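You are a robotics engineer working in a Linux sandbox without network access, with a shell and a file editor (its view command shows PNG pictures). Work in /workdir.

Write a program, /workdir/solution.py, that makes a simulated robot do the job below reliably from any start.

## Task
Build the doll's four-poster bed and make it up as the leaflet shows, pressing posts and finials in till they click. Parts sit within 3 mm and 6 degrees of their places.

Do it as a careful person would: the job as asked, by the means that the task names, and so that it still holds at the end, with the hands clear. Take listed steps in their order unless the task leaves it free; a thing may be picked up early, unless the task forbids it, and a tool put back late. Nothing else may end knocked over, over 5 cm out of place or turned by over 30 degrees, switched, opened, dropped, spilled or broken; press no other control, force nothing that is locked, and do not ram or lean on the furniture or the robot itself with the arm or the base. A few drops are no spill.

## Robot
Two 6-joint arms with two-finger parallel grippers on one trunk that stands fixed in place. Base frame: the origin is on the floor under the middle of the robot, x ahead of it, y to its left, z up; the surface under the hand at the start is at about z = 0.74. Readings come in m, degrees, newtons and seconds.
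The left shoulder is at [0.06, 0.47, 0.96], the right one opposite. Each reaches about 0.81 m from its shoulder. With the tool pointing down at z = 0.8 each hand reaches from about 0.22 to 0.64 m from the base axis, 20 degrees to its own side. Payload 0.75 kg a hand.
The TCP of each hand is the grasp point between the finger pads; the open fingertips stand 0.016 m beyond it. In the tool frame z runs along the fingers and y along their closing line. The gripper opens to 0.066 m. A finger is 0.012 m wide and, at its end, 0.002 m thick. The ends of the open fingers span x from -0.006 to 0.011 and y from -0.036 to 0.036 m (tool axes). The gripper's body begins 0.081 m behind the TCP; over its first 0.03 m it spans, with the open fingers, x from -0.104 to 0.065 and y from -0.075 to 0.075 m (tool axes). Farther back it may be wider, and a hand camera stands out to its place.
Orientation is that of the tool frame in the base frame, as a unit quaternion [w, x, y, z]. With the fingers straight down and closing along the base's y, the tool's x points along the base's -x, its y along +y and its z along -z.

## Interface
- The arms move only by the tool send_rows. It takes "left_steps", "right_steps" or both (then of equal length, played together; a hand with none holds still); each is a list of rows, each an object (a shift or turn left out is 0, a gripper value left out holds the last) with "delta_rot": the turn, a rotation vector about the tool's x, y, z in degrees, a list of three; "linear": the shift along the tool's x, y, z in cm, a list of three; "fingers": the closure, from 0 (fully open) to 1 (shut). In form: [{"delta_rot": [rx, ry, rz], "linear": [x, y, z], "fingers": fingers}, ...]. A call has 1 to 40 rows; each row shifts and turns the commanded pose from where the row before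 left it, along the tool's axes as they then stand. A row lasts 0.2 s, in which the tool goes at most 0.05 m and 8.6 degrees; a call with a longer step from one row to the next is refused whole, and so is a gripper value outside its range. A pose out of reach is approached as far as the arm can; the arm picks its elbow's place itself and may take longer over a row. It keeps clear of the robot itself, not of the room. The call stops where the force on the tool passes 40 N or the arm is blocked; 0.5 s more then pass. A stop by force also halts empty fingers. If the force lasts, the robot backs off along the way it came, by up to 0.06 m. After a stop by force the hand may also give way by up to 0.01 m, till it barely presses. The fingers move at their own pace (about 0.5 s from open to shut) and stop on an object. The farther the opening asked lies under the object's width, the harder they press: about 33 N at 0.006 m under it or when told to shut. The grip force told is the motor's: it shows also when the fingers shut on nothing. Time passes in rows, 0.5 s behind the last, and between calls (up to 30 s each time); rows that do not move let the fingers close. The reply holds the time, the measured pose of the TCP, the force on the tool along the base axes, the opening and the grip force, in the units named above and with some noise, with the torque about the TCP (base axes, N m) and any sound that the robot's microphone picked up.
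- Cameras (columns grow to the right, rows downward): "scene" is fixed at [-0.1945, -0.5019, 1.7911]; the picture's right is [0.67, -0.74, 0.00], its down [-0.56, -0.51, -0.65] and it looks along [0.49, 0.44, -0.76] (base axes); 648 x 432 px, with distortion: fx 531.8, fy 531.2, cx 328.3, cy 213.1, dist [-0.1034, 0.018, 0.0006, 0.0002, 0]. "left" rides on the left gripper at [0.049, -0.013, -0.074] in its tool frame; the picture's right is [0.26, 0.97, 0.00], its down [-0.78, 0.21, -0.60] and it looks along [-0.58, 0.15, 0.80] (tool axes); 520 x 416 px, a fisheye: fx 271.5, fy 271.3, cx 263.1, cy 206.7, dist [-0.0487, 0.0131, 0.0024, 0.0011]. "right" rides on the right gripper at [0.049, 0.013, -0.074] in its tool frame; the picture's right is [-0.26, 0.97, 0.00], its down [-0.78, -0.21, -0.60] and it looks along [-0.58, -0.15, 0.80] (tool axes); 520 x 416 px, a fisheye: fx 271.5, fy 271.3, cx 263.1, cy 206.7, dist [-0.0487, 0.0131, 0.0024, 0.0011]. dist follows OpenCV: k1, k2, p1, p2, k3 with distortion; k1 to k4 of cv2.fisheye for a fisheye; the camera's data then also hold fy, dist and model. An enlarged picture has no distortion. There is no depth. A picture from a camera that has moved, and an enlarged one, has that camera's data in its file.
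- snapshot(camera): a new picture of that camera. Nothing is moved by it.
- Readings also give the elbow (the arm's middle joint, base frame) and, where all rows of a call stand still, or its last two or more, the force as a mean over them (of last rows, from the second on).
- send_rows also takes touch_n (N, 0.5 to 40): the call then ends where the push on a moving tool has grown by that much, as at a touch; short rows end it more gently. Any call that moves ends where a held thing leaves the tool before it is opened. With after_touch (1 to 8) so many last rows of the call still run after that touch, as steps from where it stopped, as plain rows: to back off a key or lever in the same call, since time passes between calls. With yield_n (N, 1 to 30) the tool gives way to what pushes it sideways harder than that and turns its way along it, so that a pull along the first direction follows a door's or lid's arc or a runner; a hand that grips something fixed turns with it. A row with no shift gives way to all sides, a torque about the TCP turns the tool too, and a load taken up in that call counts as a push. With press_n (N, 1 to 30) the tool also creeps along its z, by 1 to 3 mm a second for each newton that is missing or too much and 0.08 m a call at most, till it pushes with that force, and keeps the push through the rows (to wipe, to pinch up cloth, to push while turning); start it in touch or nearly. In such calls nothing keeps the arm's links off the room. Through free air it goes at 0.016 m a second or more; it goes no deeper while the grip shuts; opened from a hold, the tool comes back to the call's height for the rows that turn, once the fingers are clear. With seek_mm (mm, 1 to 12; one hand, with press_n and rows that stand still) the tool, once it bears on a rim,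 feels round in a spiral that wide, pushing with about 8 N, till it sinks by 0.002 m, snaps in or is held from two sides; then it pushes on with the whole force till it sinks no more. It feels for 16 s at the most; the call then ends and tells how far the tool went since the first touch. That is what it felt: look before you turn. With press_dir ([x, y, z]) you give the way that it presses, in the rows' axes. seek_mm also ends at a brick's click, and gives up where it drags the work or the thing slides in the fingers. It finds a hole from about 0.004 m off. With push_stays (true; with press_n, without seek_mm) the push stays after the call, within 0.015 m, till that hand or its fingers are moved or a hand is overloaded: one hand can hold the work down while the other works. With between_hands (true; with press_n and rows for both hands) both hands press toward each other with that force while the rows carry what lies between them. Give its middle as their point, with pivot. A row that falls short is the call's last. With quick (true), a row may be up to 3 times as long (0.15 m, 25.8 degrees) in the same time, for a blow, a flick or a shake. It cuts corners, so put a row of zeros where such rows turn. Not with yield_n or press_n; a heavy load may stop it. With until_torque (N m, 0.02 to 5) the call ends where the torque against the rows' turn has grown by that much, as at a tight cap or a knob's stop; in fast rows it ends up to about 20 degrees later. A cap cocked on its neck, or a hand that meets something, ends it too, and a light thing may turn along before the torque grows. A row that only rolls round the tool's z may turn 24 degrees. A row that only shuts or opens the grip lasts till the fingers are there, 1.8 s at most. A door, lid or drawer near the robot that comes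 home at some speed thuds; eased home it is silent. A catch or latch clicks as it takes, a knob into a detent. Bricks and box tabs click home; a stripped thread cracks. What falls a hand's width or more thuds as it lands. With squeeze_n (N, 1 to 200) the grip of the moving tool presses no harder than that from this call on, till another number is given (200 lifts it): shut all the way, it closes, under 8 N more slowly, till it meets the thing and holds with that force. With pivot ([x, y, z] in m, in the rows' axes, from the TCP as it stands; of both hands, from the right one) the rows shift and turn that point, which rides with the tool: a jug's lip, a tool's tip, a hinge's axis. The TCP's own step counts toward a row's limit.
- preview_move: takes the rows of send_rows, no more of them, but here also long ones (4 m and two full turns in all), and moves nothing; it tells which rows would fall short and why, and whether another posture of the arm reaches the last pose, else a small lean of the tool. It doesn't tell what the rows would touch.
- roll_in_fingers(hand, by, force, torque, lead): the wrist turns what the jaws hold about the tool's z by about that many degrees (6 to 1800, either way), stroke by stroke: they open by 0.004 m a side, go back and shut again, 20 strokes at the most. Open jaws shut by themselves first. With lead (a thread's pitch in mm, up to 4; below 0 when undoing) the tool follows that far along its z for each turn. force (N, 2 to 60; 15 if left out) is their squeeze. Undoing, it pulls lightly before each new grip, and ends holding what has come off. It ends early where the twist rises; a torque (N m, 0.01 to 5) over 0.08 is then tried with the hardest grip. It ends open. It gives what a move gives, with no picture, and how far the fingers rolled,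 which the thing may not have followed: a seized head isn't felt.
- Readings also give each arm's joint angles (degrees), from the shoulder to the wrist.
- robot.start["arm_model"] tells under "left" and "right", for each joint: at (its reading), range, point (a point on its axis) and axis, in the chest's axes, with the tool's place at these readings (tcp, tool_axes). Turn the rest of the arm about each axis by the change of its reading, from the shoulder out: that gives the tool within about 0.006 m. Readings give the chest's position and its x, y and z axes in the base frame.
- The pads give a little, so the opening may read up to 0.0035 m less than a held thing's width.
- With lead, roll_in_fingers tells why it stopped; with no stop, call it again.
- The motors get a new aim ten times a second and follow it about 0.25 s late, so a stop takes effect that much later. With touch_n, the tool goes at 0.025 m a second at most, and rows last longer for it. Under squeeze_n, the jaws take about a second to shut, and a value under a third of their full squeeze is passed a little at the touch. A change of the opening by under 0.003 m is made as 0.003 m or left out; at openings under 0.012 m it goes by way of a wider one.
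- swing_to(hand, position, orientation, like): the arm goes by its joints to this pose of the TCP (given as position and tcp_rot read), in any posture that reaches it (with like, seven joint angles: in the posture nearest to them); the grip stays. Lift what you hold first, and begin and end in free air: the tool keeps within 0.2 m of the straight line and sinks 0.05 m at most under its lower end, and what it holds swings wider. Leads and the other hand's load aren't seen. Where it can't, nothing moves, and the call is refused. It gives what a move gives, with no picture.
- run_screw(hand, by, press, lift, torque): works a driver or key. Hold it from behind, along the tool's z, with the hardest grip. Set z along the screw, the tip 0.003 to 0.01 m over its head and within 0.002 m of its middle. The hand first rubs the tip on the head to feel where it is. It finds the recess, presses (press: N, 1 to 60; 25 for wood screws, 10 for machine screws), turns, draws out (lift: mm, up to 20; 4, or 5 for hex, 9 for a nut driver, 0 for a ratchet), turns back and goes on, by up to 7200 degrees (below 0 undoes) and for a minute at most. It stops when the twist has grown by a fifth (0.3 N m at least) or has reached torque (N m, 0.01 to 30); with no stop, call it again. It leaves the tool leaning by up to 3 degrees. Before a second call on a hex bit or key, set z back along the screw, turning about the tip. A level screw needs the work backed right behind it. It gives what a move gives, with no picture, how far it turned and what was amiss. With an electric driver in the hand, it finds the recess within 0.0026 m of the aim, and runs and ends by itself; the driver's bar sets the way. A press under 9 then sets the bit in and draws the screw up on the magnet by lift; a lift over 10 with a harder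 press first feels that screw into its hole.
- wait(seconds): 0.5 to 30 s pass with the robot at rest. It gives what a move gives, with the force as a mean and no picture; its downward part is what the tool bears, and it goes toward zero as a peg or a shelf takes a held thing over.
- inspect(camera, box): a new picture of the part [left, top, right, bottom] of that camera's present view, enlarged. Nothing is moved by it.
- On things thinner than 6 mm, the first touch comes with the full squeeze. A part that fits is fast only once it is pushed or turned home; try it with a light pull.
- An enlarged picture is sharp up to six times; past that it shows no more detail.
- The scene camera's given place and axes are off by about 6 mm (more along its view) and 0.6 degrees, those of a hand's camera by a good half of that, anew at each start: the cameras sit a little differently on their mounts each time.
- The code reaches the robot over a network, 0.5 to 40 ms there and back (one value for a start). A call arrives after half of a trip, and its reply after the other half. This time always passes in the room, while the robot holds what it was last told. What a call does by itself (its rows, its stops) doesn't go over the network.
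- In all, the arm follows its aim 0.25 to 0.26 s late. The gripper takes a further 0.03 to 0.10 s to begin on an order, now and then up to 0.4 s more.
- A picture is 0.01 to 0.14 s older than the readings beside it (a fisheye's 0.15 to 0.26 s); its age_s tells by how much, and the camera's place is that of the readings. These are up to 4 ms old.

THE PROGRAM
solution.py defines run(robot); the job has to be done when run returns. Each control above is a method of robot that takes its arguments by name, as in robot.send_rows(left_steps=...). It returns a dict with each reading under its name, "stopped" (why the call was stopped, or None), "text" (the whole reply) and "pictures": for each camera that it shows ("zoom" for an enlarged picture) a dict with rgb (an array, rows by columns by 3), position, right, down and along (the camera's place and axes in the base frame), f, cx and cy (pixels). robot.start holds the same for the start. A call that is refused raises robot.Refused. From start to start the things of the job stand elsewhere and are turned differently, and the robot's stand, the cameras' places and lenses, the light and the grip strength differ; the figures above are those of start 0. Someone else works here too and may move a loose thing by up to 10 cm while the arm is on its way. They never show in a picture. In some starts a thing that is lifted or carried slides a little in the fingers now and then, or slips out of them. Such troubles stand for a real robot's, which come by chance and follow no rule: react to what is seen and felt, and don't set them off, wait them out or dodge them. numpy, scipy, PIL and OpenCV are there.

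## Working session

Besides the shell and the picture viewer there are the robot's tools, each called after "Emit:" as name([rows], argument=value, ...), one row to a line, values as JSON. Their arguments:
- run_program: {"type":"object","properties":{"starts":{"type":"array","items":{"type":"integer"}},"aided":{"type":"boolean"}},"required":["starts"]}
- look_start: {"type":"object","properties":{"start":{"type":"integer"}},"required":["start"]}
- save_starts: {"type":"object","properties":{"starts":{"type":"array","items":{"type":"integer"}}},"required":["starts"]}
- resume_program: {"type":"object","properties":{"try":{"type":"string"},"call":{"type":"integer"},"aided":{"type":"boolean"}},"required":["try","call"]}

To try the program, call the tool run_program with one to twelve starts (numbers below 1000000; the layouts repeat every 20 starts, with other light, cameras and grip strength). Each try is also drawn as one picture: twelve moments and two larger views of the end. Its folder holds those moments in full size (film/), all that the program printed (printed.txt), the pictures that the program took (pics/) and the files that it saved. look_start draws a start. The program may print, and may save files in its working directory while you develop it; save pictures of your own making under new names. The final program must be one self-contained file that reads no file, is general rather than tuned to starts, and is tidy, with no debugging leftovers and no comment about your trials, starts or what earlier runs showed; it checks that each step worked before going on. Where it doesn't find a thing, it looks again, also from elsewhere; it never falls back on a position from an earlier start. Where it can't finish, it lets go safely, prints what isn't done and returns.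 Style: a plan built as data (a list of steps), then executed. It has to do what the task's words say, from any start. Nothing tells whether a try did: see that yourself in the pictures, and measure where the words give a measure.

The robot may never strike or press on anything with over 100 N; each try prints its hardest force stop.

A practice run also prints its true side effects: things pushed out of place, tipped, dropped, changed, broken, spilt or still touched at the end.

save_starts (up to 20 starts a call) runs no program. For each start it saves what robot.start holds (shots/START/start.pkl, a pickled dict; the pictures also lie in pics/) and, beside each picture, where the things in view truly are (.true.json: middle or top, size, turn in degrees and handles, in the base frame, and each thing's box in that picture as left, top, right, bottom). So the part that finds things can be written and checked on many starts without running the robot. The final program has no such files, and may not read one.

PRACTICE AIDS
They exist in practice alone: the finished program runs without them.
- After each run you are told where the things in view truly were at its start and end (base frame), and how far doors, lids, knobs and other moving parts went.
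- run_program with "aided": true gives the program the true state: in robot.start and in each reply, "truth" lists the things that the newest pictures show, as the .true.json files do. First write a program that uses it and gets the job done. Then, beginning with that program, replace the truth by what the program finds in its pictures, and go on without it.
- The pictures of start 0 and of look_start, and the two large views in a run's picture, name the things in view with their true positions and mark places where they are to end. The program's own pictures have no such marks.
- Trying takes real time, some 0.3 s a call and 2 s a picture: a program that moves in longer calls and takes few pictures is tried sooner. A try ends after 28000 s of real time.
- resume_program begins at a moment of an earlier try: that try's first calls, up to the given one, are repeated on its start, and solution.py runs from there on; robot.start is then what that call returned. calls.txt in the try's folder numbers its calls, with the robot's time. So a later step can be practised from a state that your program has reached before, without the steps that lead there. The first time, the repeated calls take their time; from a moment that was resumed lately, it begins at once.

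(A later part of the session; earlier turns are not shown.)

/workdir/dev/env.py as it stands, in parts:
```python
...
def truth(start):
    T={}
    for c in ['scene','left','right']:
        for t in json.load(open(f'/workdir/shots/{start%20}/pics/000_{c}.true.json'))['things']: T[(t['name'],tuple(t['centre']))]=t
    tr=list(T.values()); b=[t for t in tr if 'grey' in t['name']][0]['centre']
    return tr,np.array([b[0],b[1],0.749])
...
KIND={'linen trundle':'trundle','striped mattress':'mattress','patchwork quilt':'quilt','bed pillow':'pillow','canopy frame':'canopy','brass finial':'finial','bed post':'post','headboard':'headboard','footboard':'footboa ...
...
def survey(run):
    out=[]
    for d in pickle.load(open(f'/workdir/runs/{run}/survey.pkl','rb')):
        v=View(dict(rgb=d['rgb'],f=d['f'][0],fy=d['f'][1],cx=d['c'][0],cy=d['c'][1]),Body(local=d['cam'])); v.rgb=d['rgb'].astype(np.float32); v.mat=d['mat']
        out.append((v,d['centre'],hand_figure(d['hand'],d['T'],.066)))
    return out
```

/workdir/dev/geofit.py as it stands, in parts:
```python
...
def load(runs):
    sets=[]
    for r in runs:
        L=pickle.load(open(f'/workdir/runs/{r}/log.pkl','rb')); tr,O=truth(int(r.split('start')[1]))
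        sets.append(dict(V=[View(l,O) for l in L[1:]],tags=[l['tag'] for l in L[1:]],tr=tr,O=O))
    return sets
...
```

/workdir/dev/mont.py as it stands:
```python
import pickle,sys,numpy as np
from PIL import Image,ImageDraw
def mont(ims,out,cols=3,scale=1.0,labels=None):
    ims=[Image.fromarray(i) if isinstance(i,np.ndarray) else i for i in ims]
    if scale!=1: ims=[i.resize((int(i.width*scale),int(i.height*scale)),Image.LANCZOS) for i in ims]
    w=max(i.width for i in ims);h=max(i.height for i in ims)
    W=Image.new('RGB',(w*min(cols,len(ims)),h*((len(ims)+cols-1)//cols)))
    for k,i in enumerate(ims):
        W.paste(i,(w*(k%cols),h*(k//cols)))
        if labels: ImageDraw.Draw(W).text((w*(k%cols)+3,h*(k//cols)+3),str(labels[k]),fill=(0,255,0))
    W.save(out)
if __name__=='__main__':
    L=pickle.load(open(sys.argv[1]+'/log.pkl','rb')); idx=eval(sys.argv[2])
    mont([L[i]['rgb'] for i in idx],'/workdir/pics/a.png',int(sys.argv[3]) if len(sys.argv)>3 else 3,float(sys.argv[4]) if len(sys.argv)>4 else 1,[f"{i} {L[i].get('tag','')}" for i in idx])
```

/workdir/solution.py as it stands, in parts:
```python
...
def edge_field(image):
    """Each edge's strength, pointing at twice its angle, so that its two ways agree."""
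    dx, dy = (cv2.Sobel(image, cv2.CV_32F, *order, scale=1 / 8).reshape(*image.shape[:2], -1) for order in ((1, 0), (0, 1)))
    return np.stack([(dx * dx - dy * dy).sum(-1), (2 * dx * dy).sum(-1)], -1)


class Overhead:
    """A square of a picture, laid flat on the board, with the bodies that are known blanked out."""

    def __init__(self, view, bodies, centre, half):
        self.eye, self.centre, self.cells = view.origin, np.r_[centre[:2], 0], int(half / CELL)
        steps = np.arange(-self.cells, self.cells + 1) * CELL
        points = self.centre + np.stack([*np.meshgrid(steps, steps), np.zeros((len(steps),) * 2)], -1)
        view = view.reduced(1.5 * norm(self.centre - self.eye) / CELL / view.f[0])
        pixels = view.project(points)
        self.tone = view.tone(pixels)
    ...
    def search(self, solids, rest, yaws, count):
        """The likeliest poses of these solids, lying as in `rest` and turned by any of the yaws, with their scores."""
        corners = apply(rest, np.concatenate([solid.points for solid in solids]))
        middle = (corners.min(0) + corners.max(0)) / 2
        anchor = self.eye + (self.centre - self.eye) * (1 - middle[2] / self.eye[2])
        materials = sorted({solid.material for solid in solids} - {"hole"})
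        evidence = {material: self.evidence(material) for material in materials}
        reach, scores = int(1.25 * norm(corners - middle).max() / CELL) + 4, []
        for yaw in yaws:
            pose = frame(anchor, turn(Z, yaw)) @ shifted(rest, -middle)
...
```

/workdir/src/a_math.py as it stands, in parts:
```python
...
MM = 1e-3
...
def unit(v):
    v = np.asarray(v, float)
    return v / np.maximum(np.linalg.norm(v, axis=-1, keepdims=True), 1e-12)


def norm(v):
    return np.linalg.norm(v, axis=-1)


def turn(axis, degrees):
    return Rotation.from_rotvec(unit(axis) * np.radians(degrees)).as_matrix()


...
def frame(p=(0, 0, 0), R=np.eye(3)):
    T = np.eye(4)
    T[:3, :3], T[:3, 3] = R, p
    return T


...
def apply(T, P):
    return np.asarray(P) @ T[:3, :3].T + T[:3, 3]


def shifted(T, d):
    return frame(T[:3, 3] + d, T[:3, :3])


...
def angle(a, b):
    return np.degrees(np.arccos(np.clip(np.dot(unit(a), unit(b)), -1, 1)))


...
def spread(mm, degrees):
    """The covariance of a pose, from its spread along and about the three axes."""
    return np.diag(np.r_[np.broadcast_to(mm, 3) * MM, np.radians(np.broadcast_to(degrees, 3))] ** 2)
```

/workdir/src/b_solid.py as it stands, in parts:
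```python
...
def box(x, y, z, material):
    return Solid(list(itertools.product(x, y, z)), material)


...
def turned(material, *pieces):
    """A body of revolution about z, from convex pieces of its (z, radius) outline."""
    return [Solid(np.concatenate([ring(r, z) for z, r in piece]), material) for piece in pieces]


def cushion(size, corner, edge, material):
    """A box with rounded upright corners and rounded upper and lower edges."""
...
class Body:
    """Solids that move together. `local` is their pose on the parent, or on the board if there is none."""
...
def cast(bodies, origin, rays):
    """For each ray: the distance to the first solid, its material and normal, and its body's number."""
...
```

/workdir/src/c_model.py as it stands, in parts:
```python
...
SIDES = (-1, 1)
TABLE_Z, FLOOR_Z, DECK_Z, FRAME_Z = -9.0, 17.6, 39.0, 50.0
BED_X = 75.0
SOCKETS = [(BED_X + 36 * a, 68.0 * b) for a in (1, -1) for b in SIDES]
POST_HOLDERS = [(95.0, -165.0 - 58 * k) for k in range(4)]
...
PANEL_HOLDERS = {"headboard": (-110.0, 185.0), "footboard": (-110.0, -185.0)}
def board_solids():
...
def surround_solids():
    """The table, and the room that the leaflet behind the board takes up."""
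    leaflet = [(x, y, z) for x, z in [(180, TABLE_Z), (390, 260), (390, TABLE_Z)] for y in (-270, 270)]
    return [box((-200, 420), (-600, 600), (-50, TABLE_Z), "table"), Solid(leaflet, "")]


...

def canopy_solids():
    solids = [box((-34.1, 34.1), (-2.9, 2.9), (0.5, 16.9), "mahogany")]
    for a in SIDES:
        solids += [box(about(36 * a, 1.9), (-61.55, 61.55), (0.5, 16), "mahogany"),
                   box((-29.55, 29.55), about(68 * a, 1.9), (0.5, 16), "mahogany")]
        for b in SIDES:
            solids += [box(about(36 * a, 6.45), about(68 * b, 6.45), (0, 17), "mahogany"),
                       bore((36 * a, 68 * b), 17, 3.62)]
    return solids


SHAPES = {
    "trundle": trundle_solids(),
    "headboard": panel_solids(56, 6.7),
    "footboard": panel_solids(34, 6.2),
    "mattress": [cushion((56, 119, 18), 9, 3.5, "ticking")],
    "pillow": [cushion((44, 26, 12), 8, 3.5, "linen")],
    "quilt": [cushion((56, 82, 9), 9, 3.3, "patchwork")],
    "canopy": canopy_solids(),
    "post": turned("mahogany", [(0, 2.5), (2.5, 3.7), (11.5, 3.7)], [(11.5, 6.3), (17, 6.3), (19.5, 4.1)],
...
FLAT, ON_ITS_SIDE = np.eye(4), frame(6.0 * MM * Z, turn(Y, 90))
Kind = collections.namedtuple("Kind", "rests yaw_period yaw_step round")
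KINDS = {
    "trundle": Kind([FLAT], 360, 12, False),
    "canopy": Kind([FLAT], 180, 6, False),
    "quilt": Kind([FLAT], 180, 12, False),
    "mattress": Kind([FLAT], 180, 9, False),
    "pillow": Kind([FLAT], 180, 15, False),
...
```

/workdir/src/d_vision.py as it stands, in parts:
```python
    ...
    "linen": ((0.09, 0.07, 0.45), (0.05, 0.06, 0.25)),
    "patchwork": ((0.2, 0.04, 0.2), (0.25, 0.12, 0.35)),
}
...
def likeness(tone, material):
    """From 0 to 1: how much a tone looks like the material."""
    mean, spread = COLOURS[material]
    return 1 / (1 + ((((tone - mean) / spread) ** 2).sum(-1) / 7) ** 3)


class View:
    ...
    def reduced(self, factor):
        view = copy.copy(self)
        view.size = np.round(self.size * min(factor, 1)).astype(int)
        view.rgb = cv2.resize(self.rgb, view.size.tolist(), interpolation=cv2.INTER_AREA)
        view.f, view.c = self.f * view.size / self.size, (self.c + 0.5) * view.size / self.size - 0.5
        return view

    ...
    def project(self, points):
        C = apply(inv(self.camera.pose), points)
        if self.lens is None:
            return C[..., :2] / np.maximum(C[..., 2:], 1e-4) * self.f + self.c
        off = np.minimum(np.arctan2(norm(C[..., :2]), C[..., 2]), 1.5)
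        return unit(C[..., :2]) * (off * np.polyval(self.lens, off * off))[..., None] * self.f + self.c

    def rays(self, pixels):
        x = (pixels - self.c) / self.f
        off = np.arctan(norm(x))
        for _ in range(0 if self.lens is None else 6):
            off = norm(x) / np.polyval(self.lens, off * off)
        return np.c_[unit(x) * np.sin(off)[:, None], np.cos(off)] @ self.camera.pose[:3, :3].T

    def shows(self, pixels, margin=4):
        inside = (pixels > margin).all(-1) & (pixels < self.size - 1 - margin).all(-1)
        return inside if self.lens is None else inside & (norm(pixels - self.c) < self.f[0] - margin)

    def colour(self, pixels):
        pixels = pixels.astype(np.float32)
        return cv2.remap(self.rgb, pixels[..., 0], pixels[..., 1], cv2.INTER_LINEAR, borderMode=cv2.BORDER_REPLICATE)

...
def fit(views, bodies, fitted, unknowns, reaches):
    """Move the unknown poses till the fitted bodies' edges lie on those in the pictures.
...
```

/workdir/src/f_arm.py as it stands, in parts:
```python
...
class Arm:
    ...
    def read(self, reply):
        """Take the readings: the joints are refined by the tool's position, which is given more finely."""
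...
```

View /tmp/a.png

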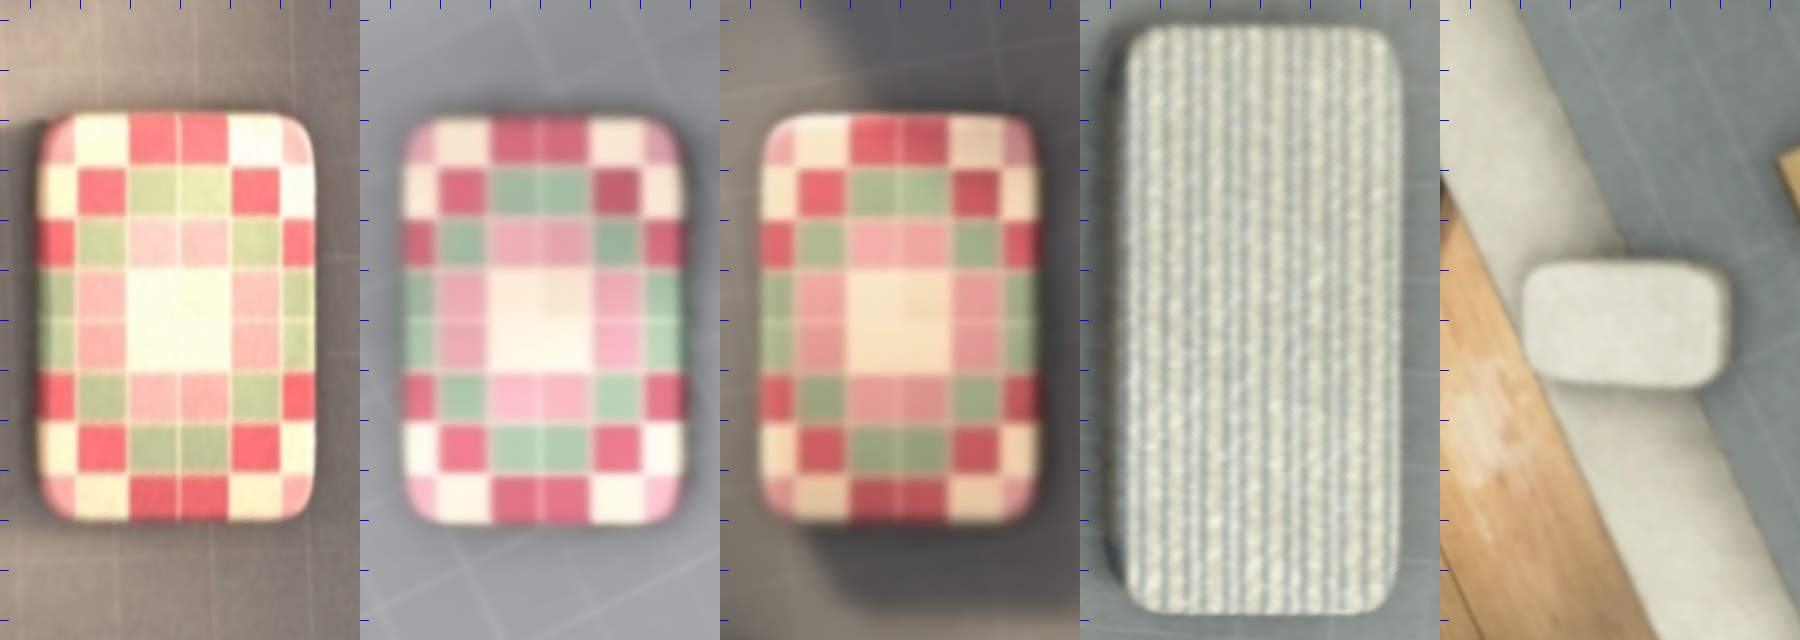

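```bash
cd /workdir; export OMP_NUM_THREADS=1 OPENBLAS_NUM_THREADS=1; python3 - <<'E'
import re
p='src/c_model.py'; s=open(p).read()
s=s.replace('''def canopy_solids():''','''def quilt_solids():
    patches = [((-10.25, 10.25), (30.75, 40.6)), ((10.25, 20.5), (20.5, 30.75)), ((-20.5, -10.25), (20.5, 30.75)),
               ((20.5, 27.6), (10.25, 20.5)), ((-27.6, -20.5), (10.25, 20.5))]
    return [cushion((56, 82, 9), 9, 3.3, "patchwork"),
            *(box(x, a * np.array(y), (3, 9.02), "rose") for x, y in patches for a in SIDES)]


def canopy_solids():''')
s=s.replace('''[cushion((56, 82, 9), 9, 3.3, "patchwork")],
    "canopy"''','''quilt_solids(),
    "canopy"''')
open(p,'w').write(s)
p='src/d_vision.py'; s=open(p).read()
s=s.replace('''    "patchwork": ((0.2, 0.04, 0.2), (0.25, 0.12, 0.35)),''','''    "patchwork": ((0.08, 0.1, 0.35), (0.11, 0.08, 0.3)),
    "rose": ((0.58, -0.03, 0.1), (0.11, 0.08, 0.35)),''')
open(p,'w').write(s)
E
cat > src/g_find.py <<'E'


# ---------------------------------------------------------------- finding things whose place is not known
CELL = 1.6 * MM
ROUGHLY, CLOSELY = (4, 3, 2, 1.2, 0.7, 0.4), (1.3, 0.7, 0.35, 0.2)


def edge_field(image):
    """Each edge's strength, pointing at twice its angle, so that its two ways agree."""
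    dx, dy = (cv2.Sobel(image, cv2.CV_32F, *order, scale=1 / 8).reshape(*image.shape[:2], -1) for order in ((1, 0), (0, 1)))
    return np.stack([(dx * dx - dy * dy).sum(-1), (2 * dx * dy).sum(-1)], -1)


class Overhead:
    """A square of a picture, laid flat on the board, with the bodies that are known blanked out."""

    def __init__(self, view, bodies, centre, half):
        self.eye, self.centre, self.cells = view.origin, np.r_[centre[:2], 0], int(half / CELL)
        steps = np.arange(-self.cells, self.cells + 1) * CELL
        points = self.centre + np.stack([*np.meshgrid(steps, steps), np.zeros((len(steps),) * 2)], -1)
        view = view.reduced(1.5 * norm(self.centre - self.eye) / CELL / view.f[0])
        pixels = view.project(points)
        self.tone = view.tone(pixels).astype(np.float32)
        material = cast(bodies, self.eye, unit(points[::2, ::2] - self.eye).reshape(-1, 3))[1].reshape(self.cells + 1, -1)
        material = material.repeat(2, 0).repeat(2, 1)[:-1, :-1]
        self.free = view.shows(pixels) & ndimage.binary_erosion(np.isin(material, ("mat", "table")), border_value=1)
        self.table = material == "table"
        field = edge_field(self.tone * np.float32([2, 1.5, 1]))
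        self.edges = field / (norm(field) + 0.06 ** 2)[..., None]
        ripple = cv2.medianBlur(np.abs(self.tone[..., 2] - cv2.GaussianBlur(self.tone[..., 2], (0, 0), 1.2)), 5)
        self.striped = 1 - 1 / (1 + (ndimage.grey_opening(ripple, 9) / 0.012) ** 4)

    def looks_like(self, material):
        grain = {"ticking": self.striped, "linen": 1 - self.striped, "mat": 1 - self.striped, "table": 1 - self.striped}
        return likeness(self.tone, material) * grain.get(material, 1)

    def draw(self, solids, pose, reach, value):
        """A picture of this size round the middle, with each solid filled with its value."""
        image = np.zeros((2 * reach + 1,) * 2, np.uint8)
        for solid in sorted(solids, key=lambda solid: apply(pose, solid.points)[:, 2].max()):
            points = apply(pose, solid.points)
            flat = self.eye + (points - self.eye) * (self.eye[2] / (self.eye[2] - points[:, 2:]))
            cells = (flat - self.centre)[:, :2] / CELL + reach
            cv2.fillConvexPoly(image, cv2.convexHull((16 * cells).astype(np.int32)), value(solid), shift=4)
        return image

    def blank(self, body):
        self.free &= cv2.dilate(self.draw(body.solids, body.pose, self.cells, lambda solid: 1), np.ones((3, 3))) == 0

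    def search(self, solids, rest, yaws, count):
        """The likeliest poses of these solids, lying as in `rest` and turned by any of the yaws, with their scores."""
        solids = [solid for solid in solids if solid.material != "hole"]
        corners = apply(rest, np.concatenate([solid.points for solid in solids]))
        middle = (corners.min(0) + corners.max(0)) / 2

        def pose_at(spot, yaw):
            return frame(self.eye + (spot - self.eye) * (1 - middle[2] / self.eye[2]), turn(Z, yaw)) @ shifted(rest, -middle)

        materials = sorted({solid.material for solid in solids})
        ground = np.where(self.table, self.looks_like("table"), self.looks_like("mat"))
        inner = sum(ndimage.binary_erosion(self.free & side, iterations=1) for side in (self.table, ~self.table))
        maps = [cv2.GaussianBlur((self.edges[..., k] * inner).astype(np.float32), (0, 0), 1.2) for k in (0, 1)]
        maps += [((self.looks_like(material) - 0.5 * ground) * self.free).astype(np.float32) for material in materials]
        reach, scores = int(1.2 * norm(corners - middle).max() / CELL) + 4, []
        for yaw in yaws:
            stencil = self.draw(solids, pose_at(self.centre, yaw), reach, lambda solid: materials.index(solid.material) + 1)
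            shape = (stencil > 0).astype(np.float32)
            rim = cv2.dilate(shape, np.ones((7, 7))) - cv2.dilate(shape, np.ones((3, 3)))
            edges = edge_field(cv2.GaussianBlur(shape, (0, 0), 0.8))
            kernels = [1.5 * edges[..., k] / norm(edges).sum() for k in (0, 1)]
            kernels += [(own / max(own.sum(), 1) - 0.6 * rim / rim.sum()) / len(materials)
                        for own in (stencil == k + 1 for k in range(len(materials)))]
            scores.append(sum(cv2.filter2D(a, -1, b.astype(np.float32), borderType=cv2.BORDER_CONSTANT)
                              for a, b in zip(maps, kernels)))
        best, turned_by = np.max(scores, 0), np.argmax(scores, 0)
        peaks = np.argwhere(best == ndimage.maximum_filter(best, max(reach // 2, 9)))
        peaks = peaks[np.argsort(-best[tuple(peaks.T)])[:count]]
        return [(best[i, j], pose_at(self.centre + CELL * np.array([j - self.cells, i - self.cells, 0]), yaws[turned_by[i, j]]))
                for i, j in peaks]


class Part(Body):
    """A piece of the kit. `doubt` is the covariance of its local pose, `merit` how well it was last seen."""

    def __init__(self, kind, pose=np.eye(4)):
        super().__init__(SHAPES[kind], pose)
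        self.kind, self.doubt, self.merit, self.placed = kind, spread(1, 1), 0, False
        self.corners = np.concatenate([solid.points for solid in self.solids])
        self.middle = (self.corners.min(0) + self.corners.max(0)) / 2

    @property
    def centre(self):
        return apply(self.pose, self.middle)

    def unsure(self, mm, degrees):
        """A covariance for the part's pose, from how far its middle may be off and how far it may be turned."""
        lever = np.eye(6)
        lever[:3, 3:] = np.cross(np.eye(3), self.local[:3, :3] @ self.middle)
        return lever @ spread(mm, degrees) @ lever.T


def colour_match(view, bodies, part):
    """How well the picture's colours fit the part where it should show, and on how many points."""
    pixels = view.project(apply(part.pose, part.corners))
    grid = np.stack(np.meshgrid(*np.linspace(pixels.min(0), pixels.max(0), 24).T), -1).reshape(-1, 2)
    grid = grid[view.shows(grid)]
    if not len(grid):
        return 0, 0
    _, material, _, owner = cast(bodies, view.origin, view.rays(grid))
    tone, own = view.tone(grid[None])[0], owner == bodies.index(part)
    return sum(likeness(tone[own & (material == name)], name).sum() for name in set(material[own])), own.sum()


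def merit(views, bodies, part, counts):
    """From 0 to 1: how well the pictures bear out that the part is there."""
    hits, total = counts[part]
    match, points = np.sum([colour_match(view, bodies, part) for view in views], 0)
    return hits / (total + 6) * (0.5 + 0.5 * match / (points + 1))


def best_fit(views, bodies, part, starts, reaches):
    """Fit a part from each of several (pose, spread in mm, spread in degrees, weight), and leave it at the best."""
    bodies, results = [*(body for body in bodies if body is not part), part], []
    for part.local, mm, degrees, weight in starts:
        doubts, counts = fit(views, bodies, [part], {part: part.unsure(mm, degrees)}, reaches)
        results.append((weight * merit(views, bodies, part, counts), part.local, doubts[part]))
    part.merit, part.local, part.doubt = max(results, key=lambda result: result[0])


def ways_to_lie(part, pose, eye):
    """Starts for fitting a part that was seen about here: on the mat, on the table, or leaning between them."""
    middle, corners = apply(pose, part.middle), apply(pose, part.corners)
    beyond = (np.abs(corners[:, :2]) - BOARD_HALF).max(0)
    lowered = (middle - eye) / (eye - middle)[2] * -TABLE_Z * MM
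    poses = [pose, frame(middle, turn(Z, 180)) @ shifted(pose, -middle)] if KINDS[part.kind].lopsided else [pose]
    starts = []
    for start in poses:
        if (np.abs(middle[:2]) < BOARD_HALF + 6 * MM).all():
            starts.append((start, (5, 5, 0.3), (0.5, 0.5, 12), 1))
        if (np.abs(middle[:2]) > BOARD_HALF).any():
            starts.append((shifted(start, lowered), (5, 5, 0.3), (0.5, 0.5, 12), 1))
        if (np.abs(middle[:2]) > BOARD_HALF - 7 * MM).any():
            outward = np.sign(middle) * np.eye(3)[beyond.argmax()]
            for tilt in (0.6, 1.2) * np.degrees(-TABLE_Z * MM / np.ptp(corners @ outward)) * np.array([1.7]):
                leaning = frame(middle + 0.4 * lowered, turn(np.cross(Z, outward), min(tilt, 45))) @ shifted(start, -middle)
                starts.append((leaning, (5, 5, 2), 8, 0.95))
    return starts


def detect(view, overhead, bodies, kind, count):
    """Up to so many parts of this kind that a picture shows."""
    yaws = range(0, KINDS[kind].yaw_period, KINDS[kind].yaw_step)
    seen = [entry for rest in KINDS[kind].rests for entry in overhead.search(SHAPES[kind], rest, yaws, count + 1)]
    found = []
    for score, pose in sorted(seen, key=lambda entry: -entry[0])[:count + 1]:
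        if score > 0.55:
            part = Part(kind)
            best_fit([view], bodies, part, ways_to_lie(part, pose, view.origin), (1.5, 1, 0.6, 0.35))
            part.score = score
            found.append(part)
    return found
E
python3 - <<'E'
p='/workdir/src/c_model.py'; s=open(p).read()
s=s.replace('yaw_step round','yaw_step lopsided').replace('BED_X = 75.0','BOARD_HALF = np.array([160, 390]) * MM\nBED_X = 75.0')
open(p,'w').write(s)
E
cat > dev/idtest.py <<'E'
exec(open('/workdir/dev/env.py').read())
def errs(part,tr,O):
    t=min((t for t in tr if KIND.get(t['name'])==part.kind),key=lambda t:norm(np.array(t['centre'])-O-part.centre),default=dict(centre=[9,9,9],yaw=0,tilt=0)); return (part.centre-(np.array(t['centre'])-O))*1e3,t
def test(run):
    base=[Body(board_solids()),Body(surround_solids())]
    for x,y in POST_HOLDERS: base.append(Body(SHAPES['post'],frame([x*MM,y*MM,0])))
    for k,(x,y) in PANEL_HOLDERS.items(): base.append(Body(SHAPES[k],frame([x*MM,y*MM,0])))
    tr,O=truth(int(run.split('start')[1])); T0=time.time(); S=survey(run); out=[]
    for n,(v,c,hand) in enumerate(S):
        ov=Overhead(v,base+hand,c,.17)
        for kind in('trundle','canopy','quilt','mattress','pillow','finial'):
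            for p in detect(v,ov,base+hand,kind,3 if kind=='finial' else 1):
                e,t=errs(p,tr,O); R=p.pose[:3,:3]; tl=angle(R[:,2],Z); dy=0 if kind=='finial' else (np.degrees(np.arctan2(R[1,0],R[0,0]))-t['yaw']-90+45)%90-45
                out.append((run,n,kind,p.score,p.merit,e,tl,t['tilt'],dy,p.centre,p.pose))
                if p.score*p.merit>.6 and kind!='finial': ov.blank(p)
    print(run,round(time.time()-T0),flush=True)
    return out
if __name__=='__main__':
    import multiprocessing as mp
    cv2.setNumThreads(1)
    with mp.Pool(2) as P: out=sum(P.map(test,sys.argv[1:] or sorted(os.path.basename(os.path.dirname(f)) for f in glob.glob('/workdir/runs/*/survey.pkl'))),[])
    pickle.dump(out,open('/tmp/id.pkl','wb'))
    for run in sorted({o[0] for o in out}):
        s=run[9:]
        for kind in('trundle','canopy','quilt','mattress','pillow','finial'):
            L=[o for o in out if o[0]==run and o[2]==kind]; G={}
            for o in sorted((o for o in L if norm(o[5])<10),key=lambda o:o[3]*o[4]): G[tuple((o[9]-o[5]*MM).round(3))]=o
            b=max((o for o in L if norm(o[5])>=10),key=lambda o:o[3]*o[4],default=None)
            s+=f' |{kind[:3]} '+','.join('%.1f*%.2f'%o[3:5]+(f'[{o[5].round(0)} {o[6]:.0f}/{o[7]} {o[8]:.0f}]' if norm(o[5])>2.5 or abs(o[6]-o[7])>6 or abs(o[8])>3 else '') for o in G.values())+(' / %.1f*%.2f'%b[3:5] if b else '')
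        print(s)
E
python3 dev/idtest.py
```

```text
multiprocessing.pool.RemoteTraceback: 
"""
Traceback (most recent call last):
  File "/workdir/dev/idtest.py", line 12, in test
    for p in detect(v,ov,base+hand,kind,3 if kind=='finial' else 1):
             ~~~~~~^^^^^^^^^^^^^^^^^^^^^^^^^^^^^^^^^^^^^^^^^^^^^^^^
  File "/workdir/src/g_find.py", line 158, in detect
    best_fit([view], bodies, part, ways_to_lie(part, pose, view.origin), (1.5, 1, 0.6, 0.35))
                                   ~~~~~~~~~~~^^^^^^^^^^^^^^^^^^^^^^^^^
  File "/workdir/src/g_find.py", line 144, in ways_to_lie
    for tilt in (0.6, 1.2) * np.degrees(-TABLE_Z * MM / np.ptp(corners @ outward)) * np.array([1.7]):
                ~~~~~~~~~~~^~~~~~~~~~~~~~~~~~~~~~~~~~~~~~~~~~~~~~~~~~~~~~~~~~~~~~~
TypeError: can't multiply sequence by non-int of type 'numpy.float64'
"""

The above exception was the direct cause of the following exception:

Traceback (most recent call last):
  File "/workdir/dev/idtest.py", line 21, in <module>
    with mp.Pool(2) as P: out=sum(P.map(test,sys.argv[1:] or sorted(os.path.basename(os.path.dirname(f)) for f in glob.glob('/workdir/runs/*/survey.pkl'))),[])
                                  ~~~~~^^^^^^^^^^^^^^^^^^^^^^^^^^^^^^^^^^^^^^^^^^^^^^^^^^^^^^^^^^^^^^^^^^^^^^^^^^^^^^^^^^^^^^^^^^^^^^^^^^^^^^^^^^^^^^^^^^^^
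TypeError: can't multiply sequence by non-int of type 'numpy.float64'
```

```bash
cd /workdir; export OMP_NUM_THREADS=1 OPENBLAS_NUM_THREADS=1; python3 - <<'E'
p='/workdir/src/g_find.py'; s=open(p).read()
s=s.replace("(0.6, 1.2) * np.degrees(-TABLE_Z * MM / np.ptp(corners @ outward)) * np.array([1.7])","np.degrees(np.array([1, 2]) * -TABLE_Z * MM / np.ptp(corners @ outward))")
open(p,'w').write(s)
E
python3 dev/idtest.py
```

```text
020_start4 30
020_start35 31
021_start0 30
021_start10 33
021_start13 32
021_start16 28
021_start21 29
021_start34 32
35 |tru 1.7*0.71 / 0.8*0.08 |can 1.6*0.57 / 0.9*0.22 |qui 1.4*0.86 / 0.9*0.26 |mat 1.0*0.80 / 0.6*0.00 |pil 1.6*0.55 / 0.7*0.46 |fin 1.3*0.38[[-0.  2. -4.] 90/134 0],1.7*0.49,2.0*0.55,1.9*0.57 / 0.7*0.28
4 |tru 1.6*0.40[[ 0. -3. -0.] 0/0 -1] / 0.8*0.11 |can 1.0*0.66 / 0.7*0.29 |qui 1.0*0.72[[ 2. -0. -3.] 10/12 0] / 1.0*0.19 |mat 1.5*0.68 / 0.7*0.00 |pil 0.8*0.53[[-1.  1. -4.] 11/29 -9] / 0.7*0.51 |fin 1.6*0.40,1.8*0.47,1.6*0.56,1.8*0.54 / 1.2*0.46
0 |tru 1.7*0.82 / 0.6*0.21 |can 1.4*0.49 / 0.8*0.23 |qui 1.0*0.84 / 0.9*0.15 |mat 1.4*0.66[[ 1.  1. -4.] 8/0 -1] / 0.6*0.00 |pil 1.5*0.49 / 0.8*0.50 |fin 1.1*0.31[[ 3. -0.  5.] 69/88 0],1.7*0.29[[ 0. -0. -2.] 90/111 0],1.8*0.48,2.0*0.43 / 0.8*0.21
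10 |tru 1.6*0.64 / 0.6*0.14 |can 1.8*0.47 / 0.9*0.13 |qui 1.4*0.87 / 1.0*0.22 |mat 1.5*0.74 / 0.7*0.00 |pil 1.0*0.66[[-0. -1. -7.] 0/21 -3] / 0.8*0.46 |fin 1.7*0.46,1.8*0.28,1.8*0.40,1.8*0.62 / 1.3*0.24
13 |tru 1.7*0.44 / 0.8*0.08 |can 1.2*0.51 / 0.8*0.20 |qui 1.3*0.83 / 1.0*0.19 |mat 1.5*0.75 / 0.7*0.00 |pil 1.4*0.71 / 0.8*0.49 |fin 2.0*0.55,2.0*0.51,1.8*0.59,2.0*0.52 / 1.1*0.32
16 |tru 1.7*0.61 / 0.9*0.11 |can 1.9*0.51 / 1.0*0.23 |qui 1.4*0.75 / 1.0*0.20 |mat 1.6*0.90 / 0.7*0.00 |pil 1.4*0.69 / 0.8*0.55 |fin 1.2*0.36[[-3. -1.  5.] 90/134 0],2.0*0.51,2.1*0.59 / 1.7*0.40
21 |tru 1.8*0.68 / 0.6*0.17 |can 1.2*0.61 / 0.8*0.24 |qui 1.3*0.85 / 0.8*0.28 |mat 1.4*0.51[[-0.  4. -0.] 0/0 -4] / 0.6*0.03 |pil 1.0*0.63[[ 1.  1. -7.] 0/21 4] / 0.7*0.43 |fin 1.8*0.51,1.6*0.61[[ 0. -2.  5.] 90/90 0],1.8*0.57,1.9*0.62 / 0.6*0.35
34 |tru 1.9*0.78 / 0.6*0.21 |can 1.5*0.60 / 0.9*0.16 |qui 1.4*0.79 / 0.8*0.24 |mat 1.4*0.66[[-0.  1. -4.] 23/0 -4] |pil 1.7*0.52 / 0.8*0.43 |fin 1.7*0.39,1.8*0.53,1.7*0.36,1.8*0.46 / 1.0*0.29
```

```bash
cd /workdir; export OMP_NUM_THREADS=1 OPENBLAS_NUM_THREADS=1; cat > dev/a1.py <<'E'
exec(open('/workdir/dev/env.py').read())
out=pickle.load(open('/tmp/id.pkl','rb')); ims=[];lab=[]
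L=[o for o in out if norm(o[5])>=10 and o[3]*o[4]>.33][:16]+[o for o in out if norm(o[5])<10 and o[2] in('finial','pillow') and o[7] not in(0,90)][:8]+[o for o in out if norm(o[5])<10 and o[2] in('finial',) and o[4]<.45 and o[7]==90][:4]+[o for o in out if norm(o[5])<10 and o[2] in('trundle','canopy') and o[4]<.5][:4]
for o in L:
    v,c,h=survey(o[0])[o[1]]; p=Part(o[2],o[10]); u=v.project(p.centre); r=(0.03 if o[2]=='finial' else .05 if o[2]=='pillow' else .09)/norm(p.centre-v.origin)*v.f[0]; k=110/r
    im=draw(v,[Body(board_solids()),Body(surround_solids()),p]+h,[p],k)
    ims.append(cv2.getRectSubPix(im,(220,220),tuple(u*k))); lab.append(f'{o[0][9:]} {o[1]} {o[2]} {o[3]:.1f} {o[4]:.2f} {(o[9]*1e3).round()}')
mont(ims,'/tmp/a.png',8,1,lab)
E
python3 dev/a1.py
```

```text
(no output)
```

View /tmp/a.png

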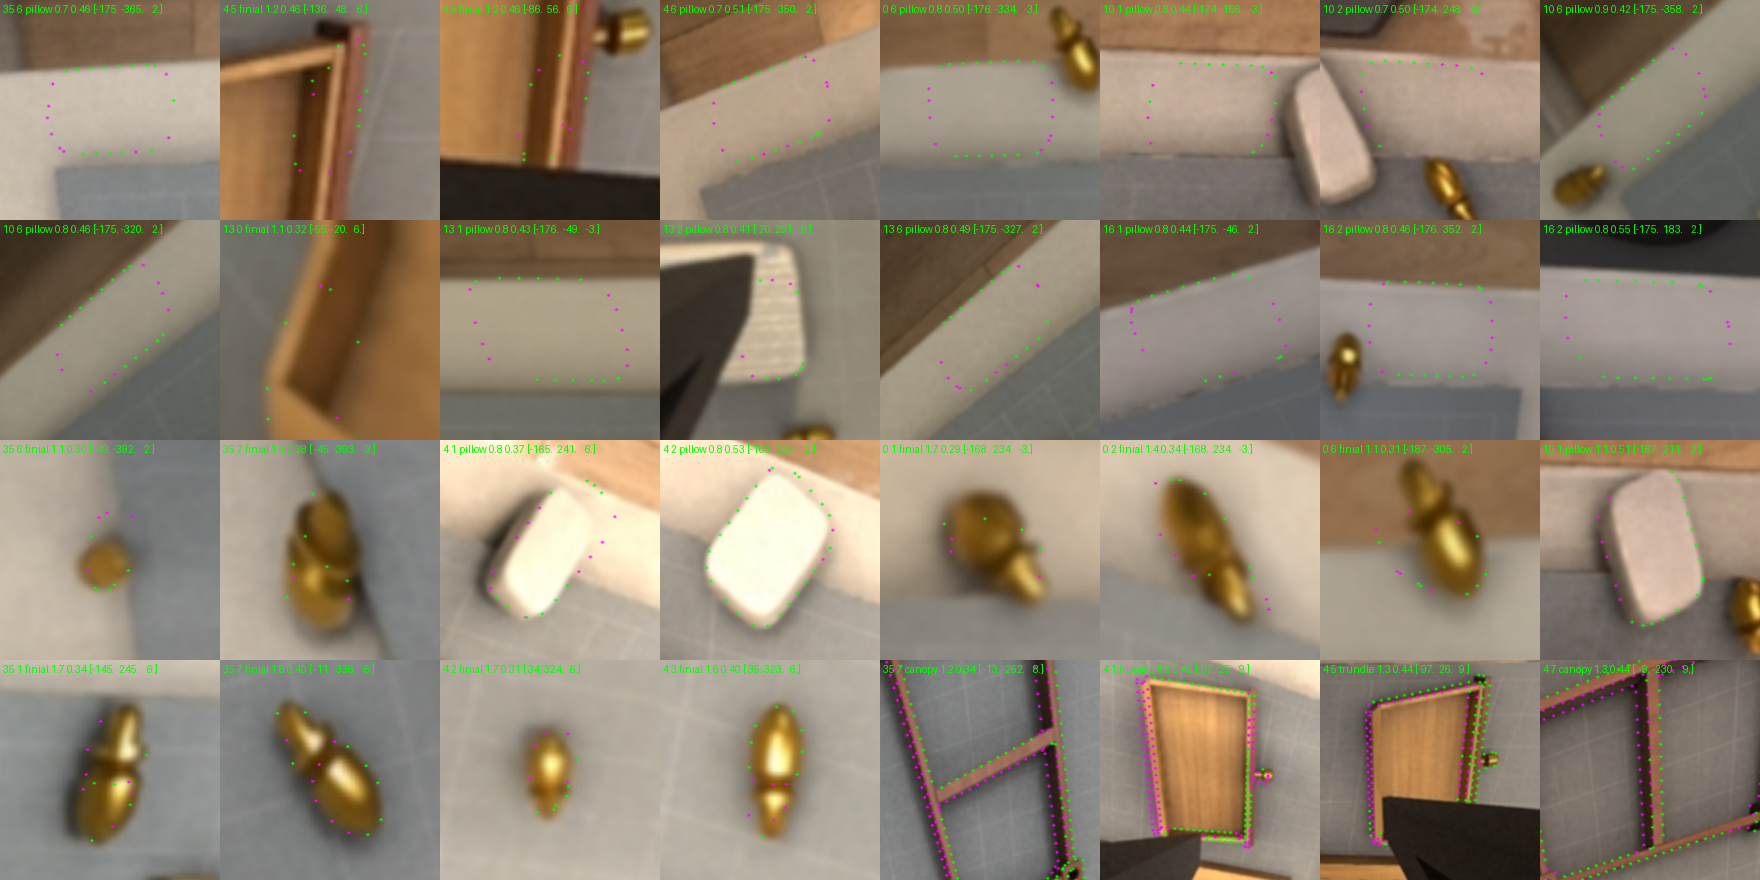

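```bash
cd /workdir; export OMP_NUM_THREADS=1 OPENBLAS_NUM_THREADS=1; ls pics | head -50; cat > dev/a1.py <<'E'
exec(open('/workdir/dev/env.py').read())
ims=[];lab=[]
for run in ['020_start4','020_start35','021_start0','021_start10','021_start13','021_start16','021_start21','021_start34']:
  for v,c,h in survey(run):
    for k,(x,y) in PANEL_HOLDERS.items():
        c=np.array([x,y,25])*MM; d=unit(v.origin-c); u=v.project(c)
        if v.shows(u,25) and abs(d[0])>.45 and cast(h,v.origin,-d[None])[0][0]>1:
            gy,gz=np.meshgrid(np.arange(-36,36,.35),np.arange(64,0,-.35))
            ims.append(v.colour(v.project(np.stack([0*gy+x+2*np.sign(d[0]),gy+y,gz],-1)*MM)).astype(np.uint8)); lab.append(f'{run[9:]} {k[:4]} {d[0]:.2f}')
mont(ims[:24],'/tmp/a.png',8,1,lab[:24])
E
python3 dev/a1.py
```

```text
a.png
b.png
scenes0.png
scenes10.pngTraceback (most recent call last):
  File "/workdir/dev/a1.py", line 10, in <module>
    mont(ims[:24],'/tmp/a.png',8,1,lab[:24])
    ~~~~^^^^^^^^^^^^^^^^^^^^^^^^^^^^^^^^^^^^
  File "/workdir/dev/mont.py", line 6, in mont
    w=max(i.width for i in ims);h=max(i.height for i in ims)
ValueError: max() iterable argument is empty
```

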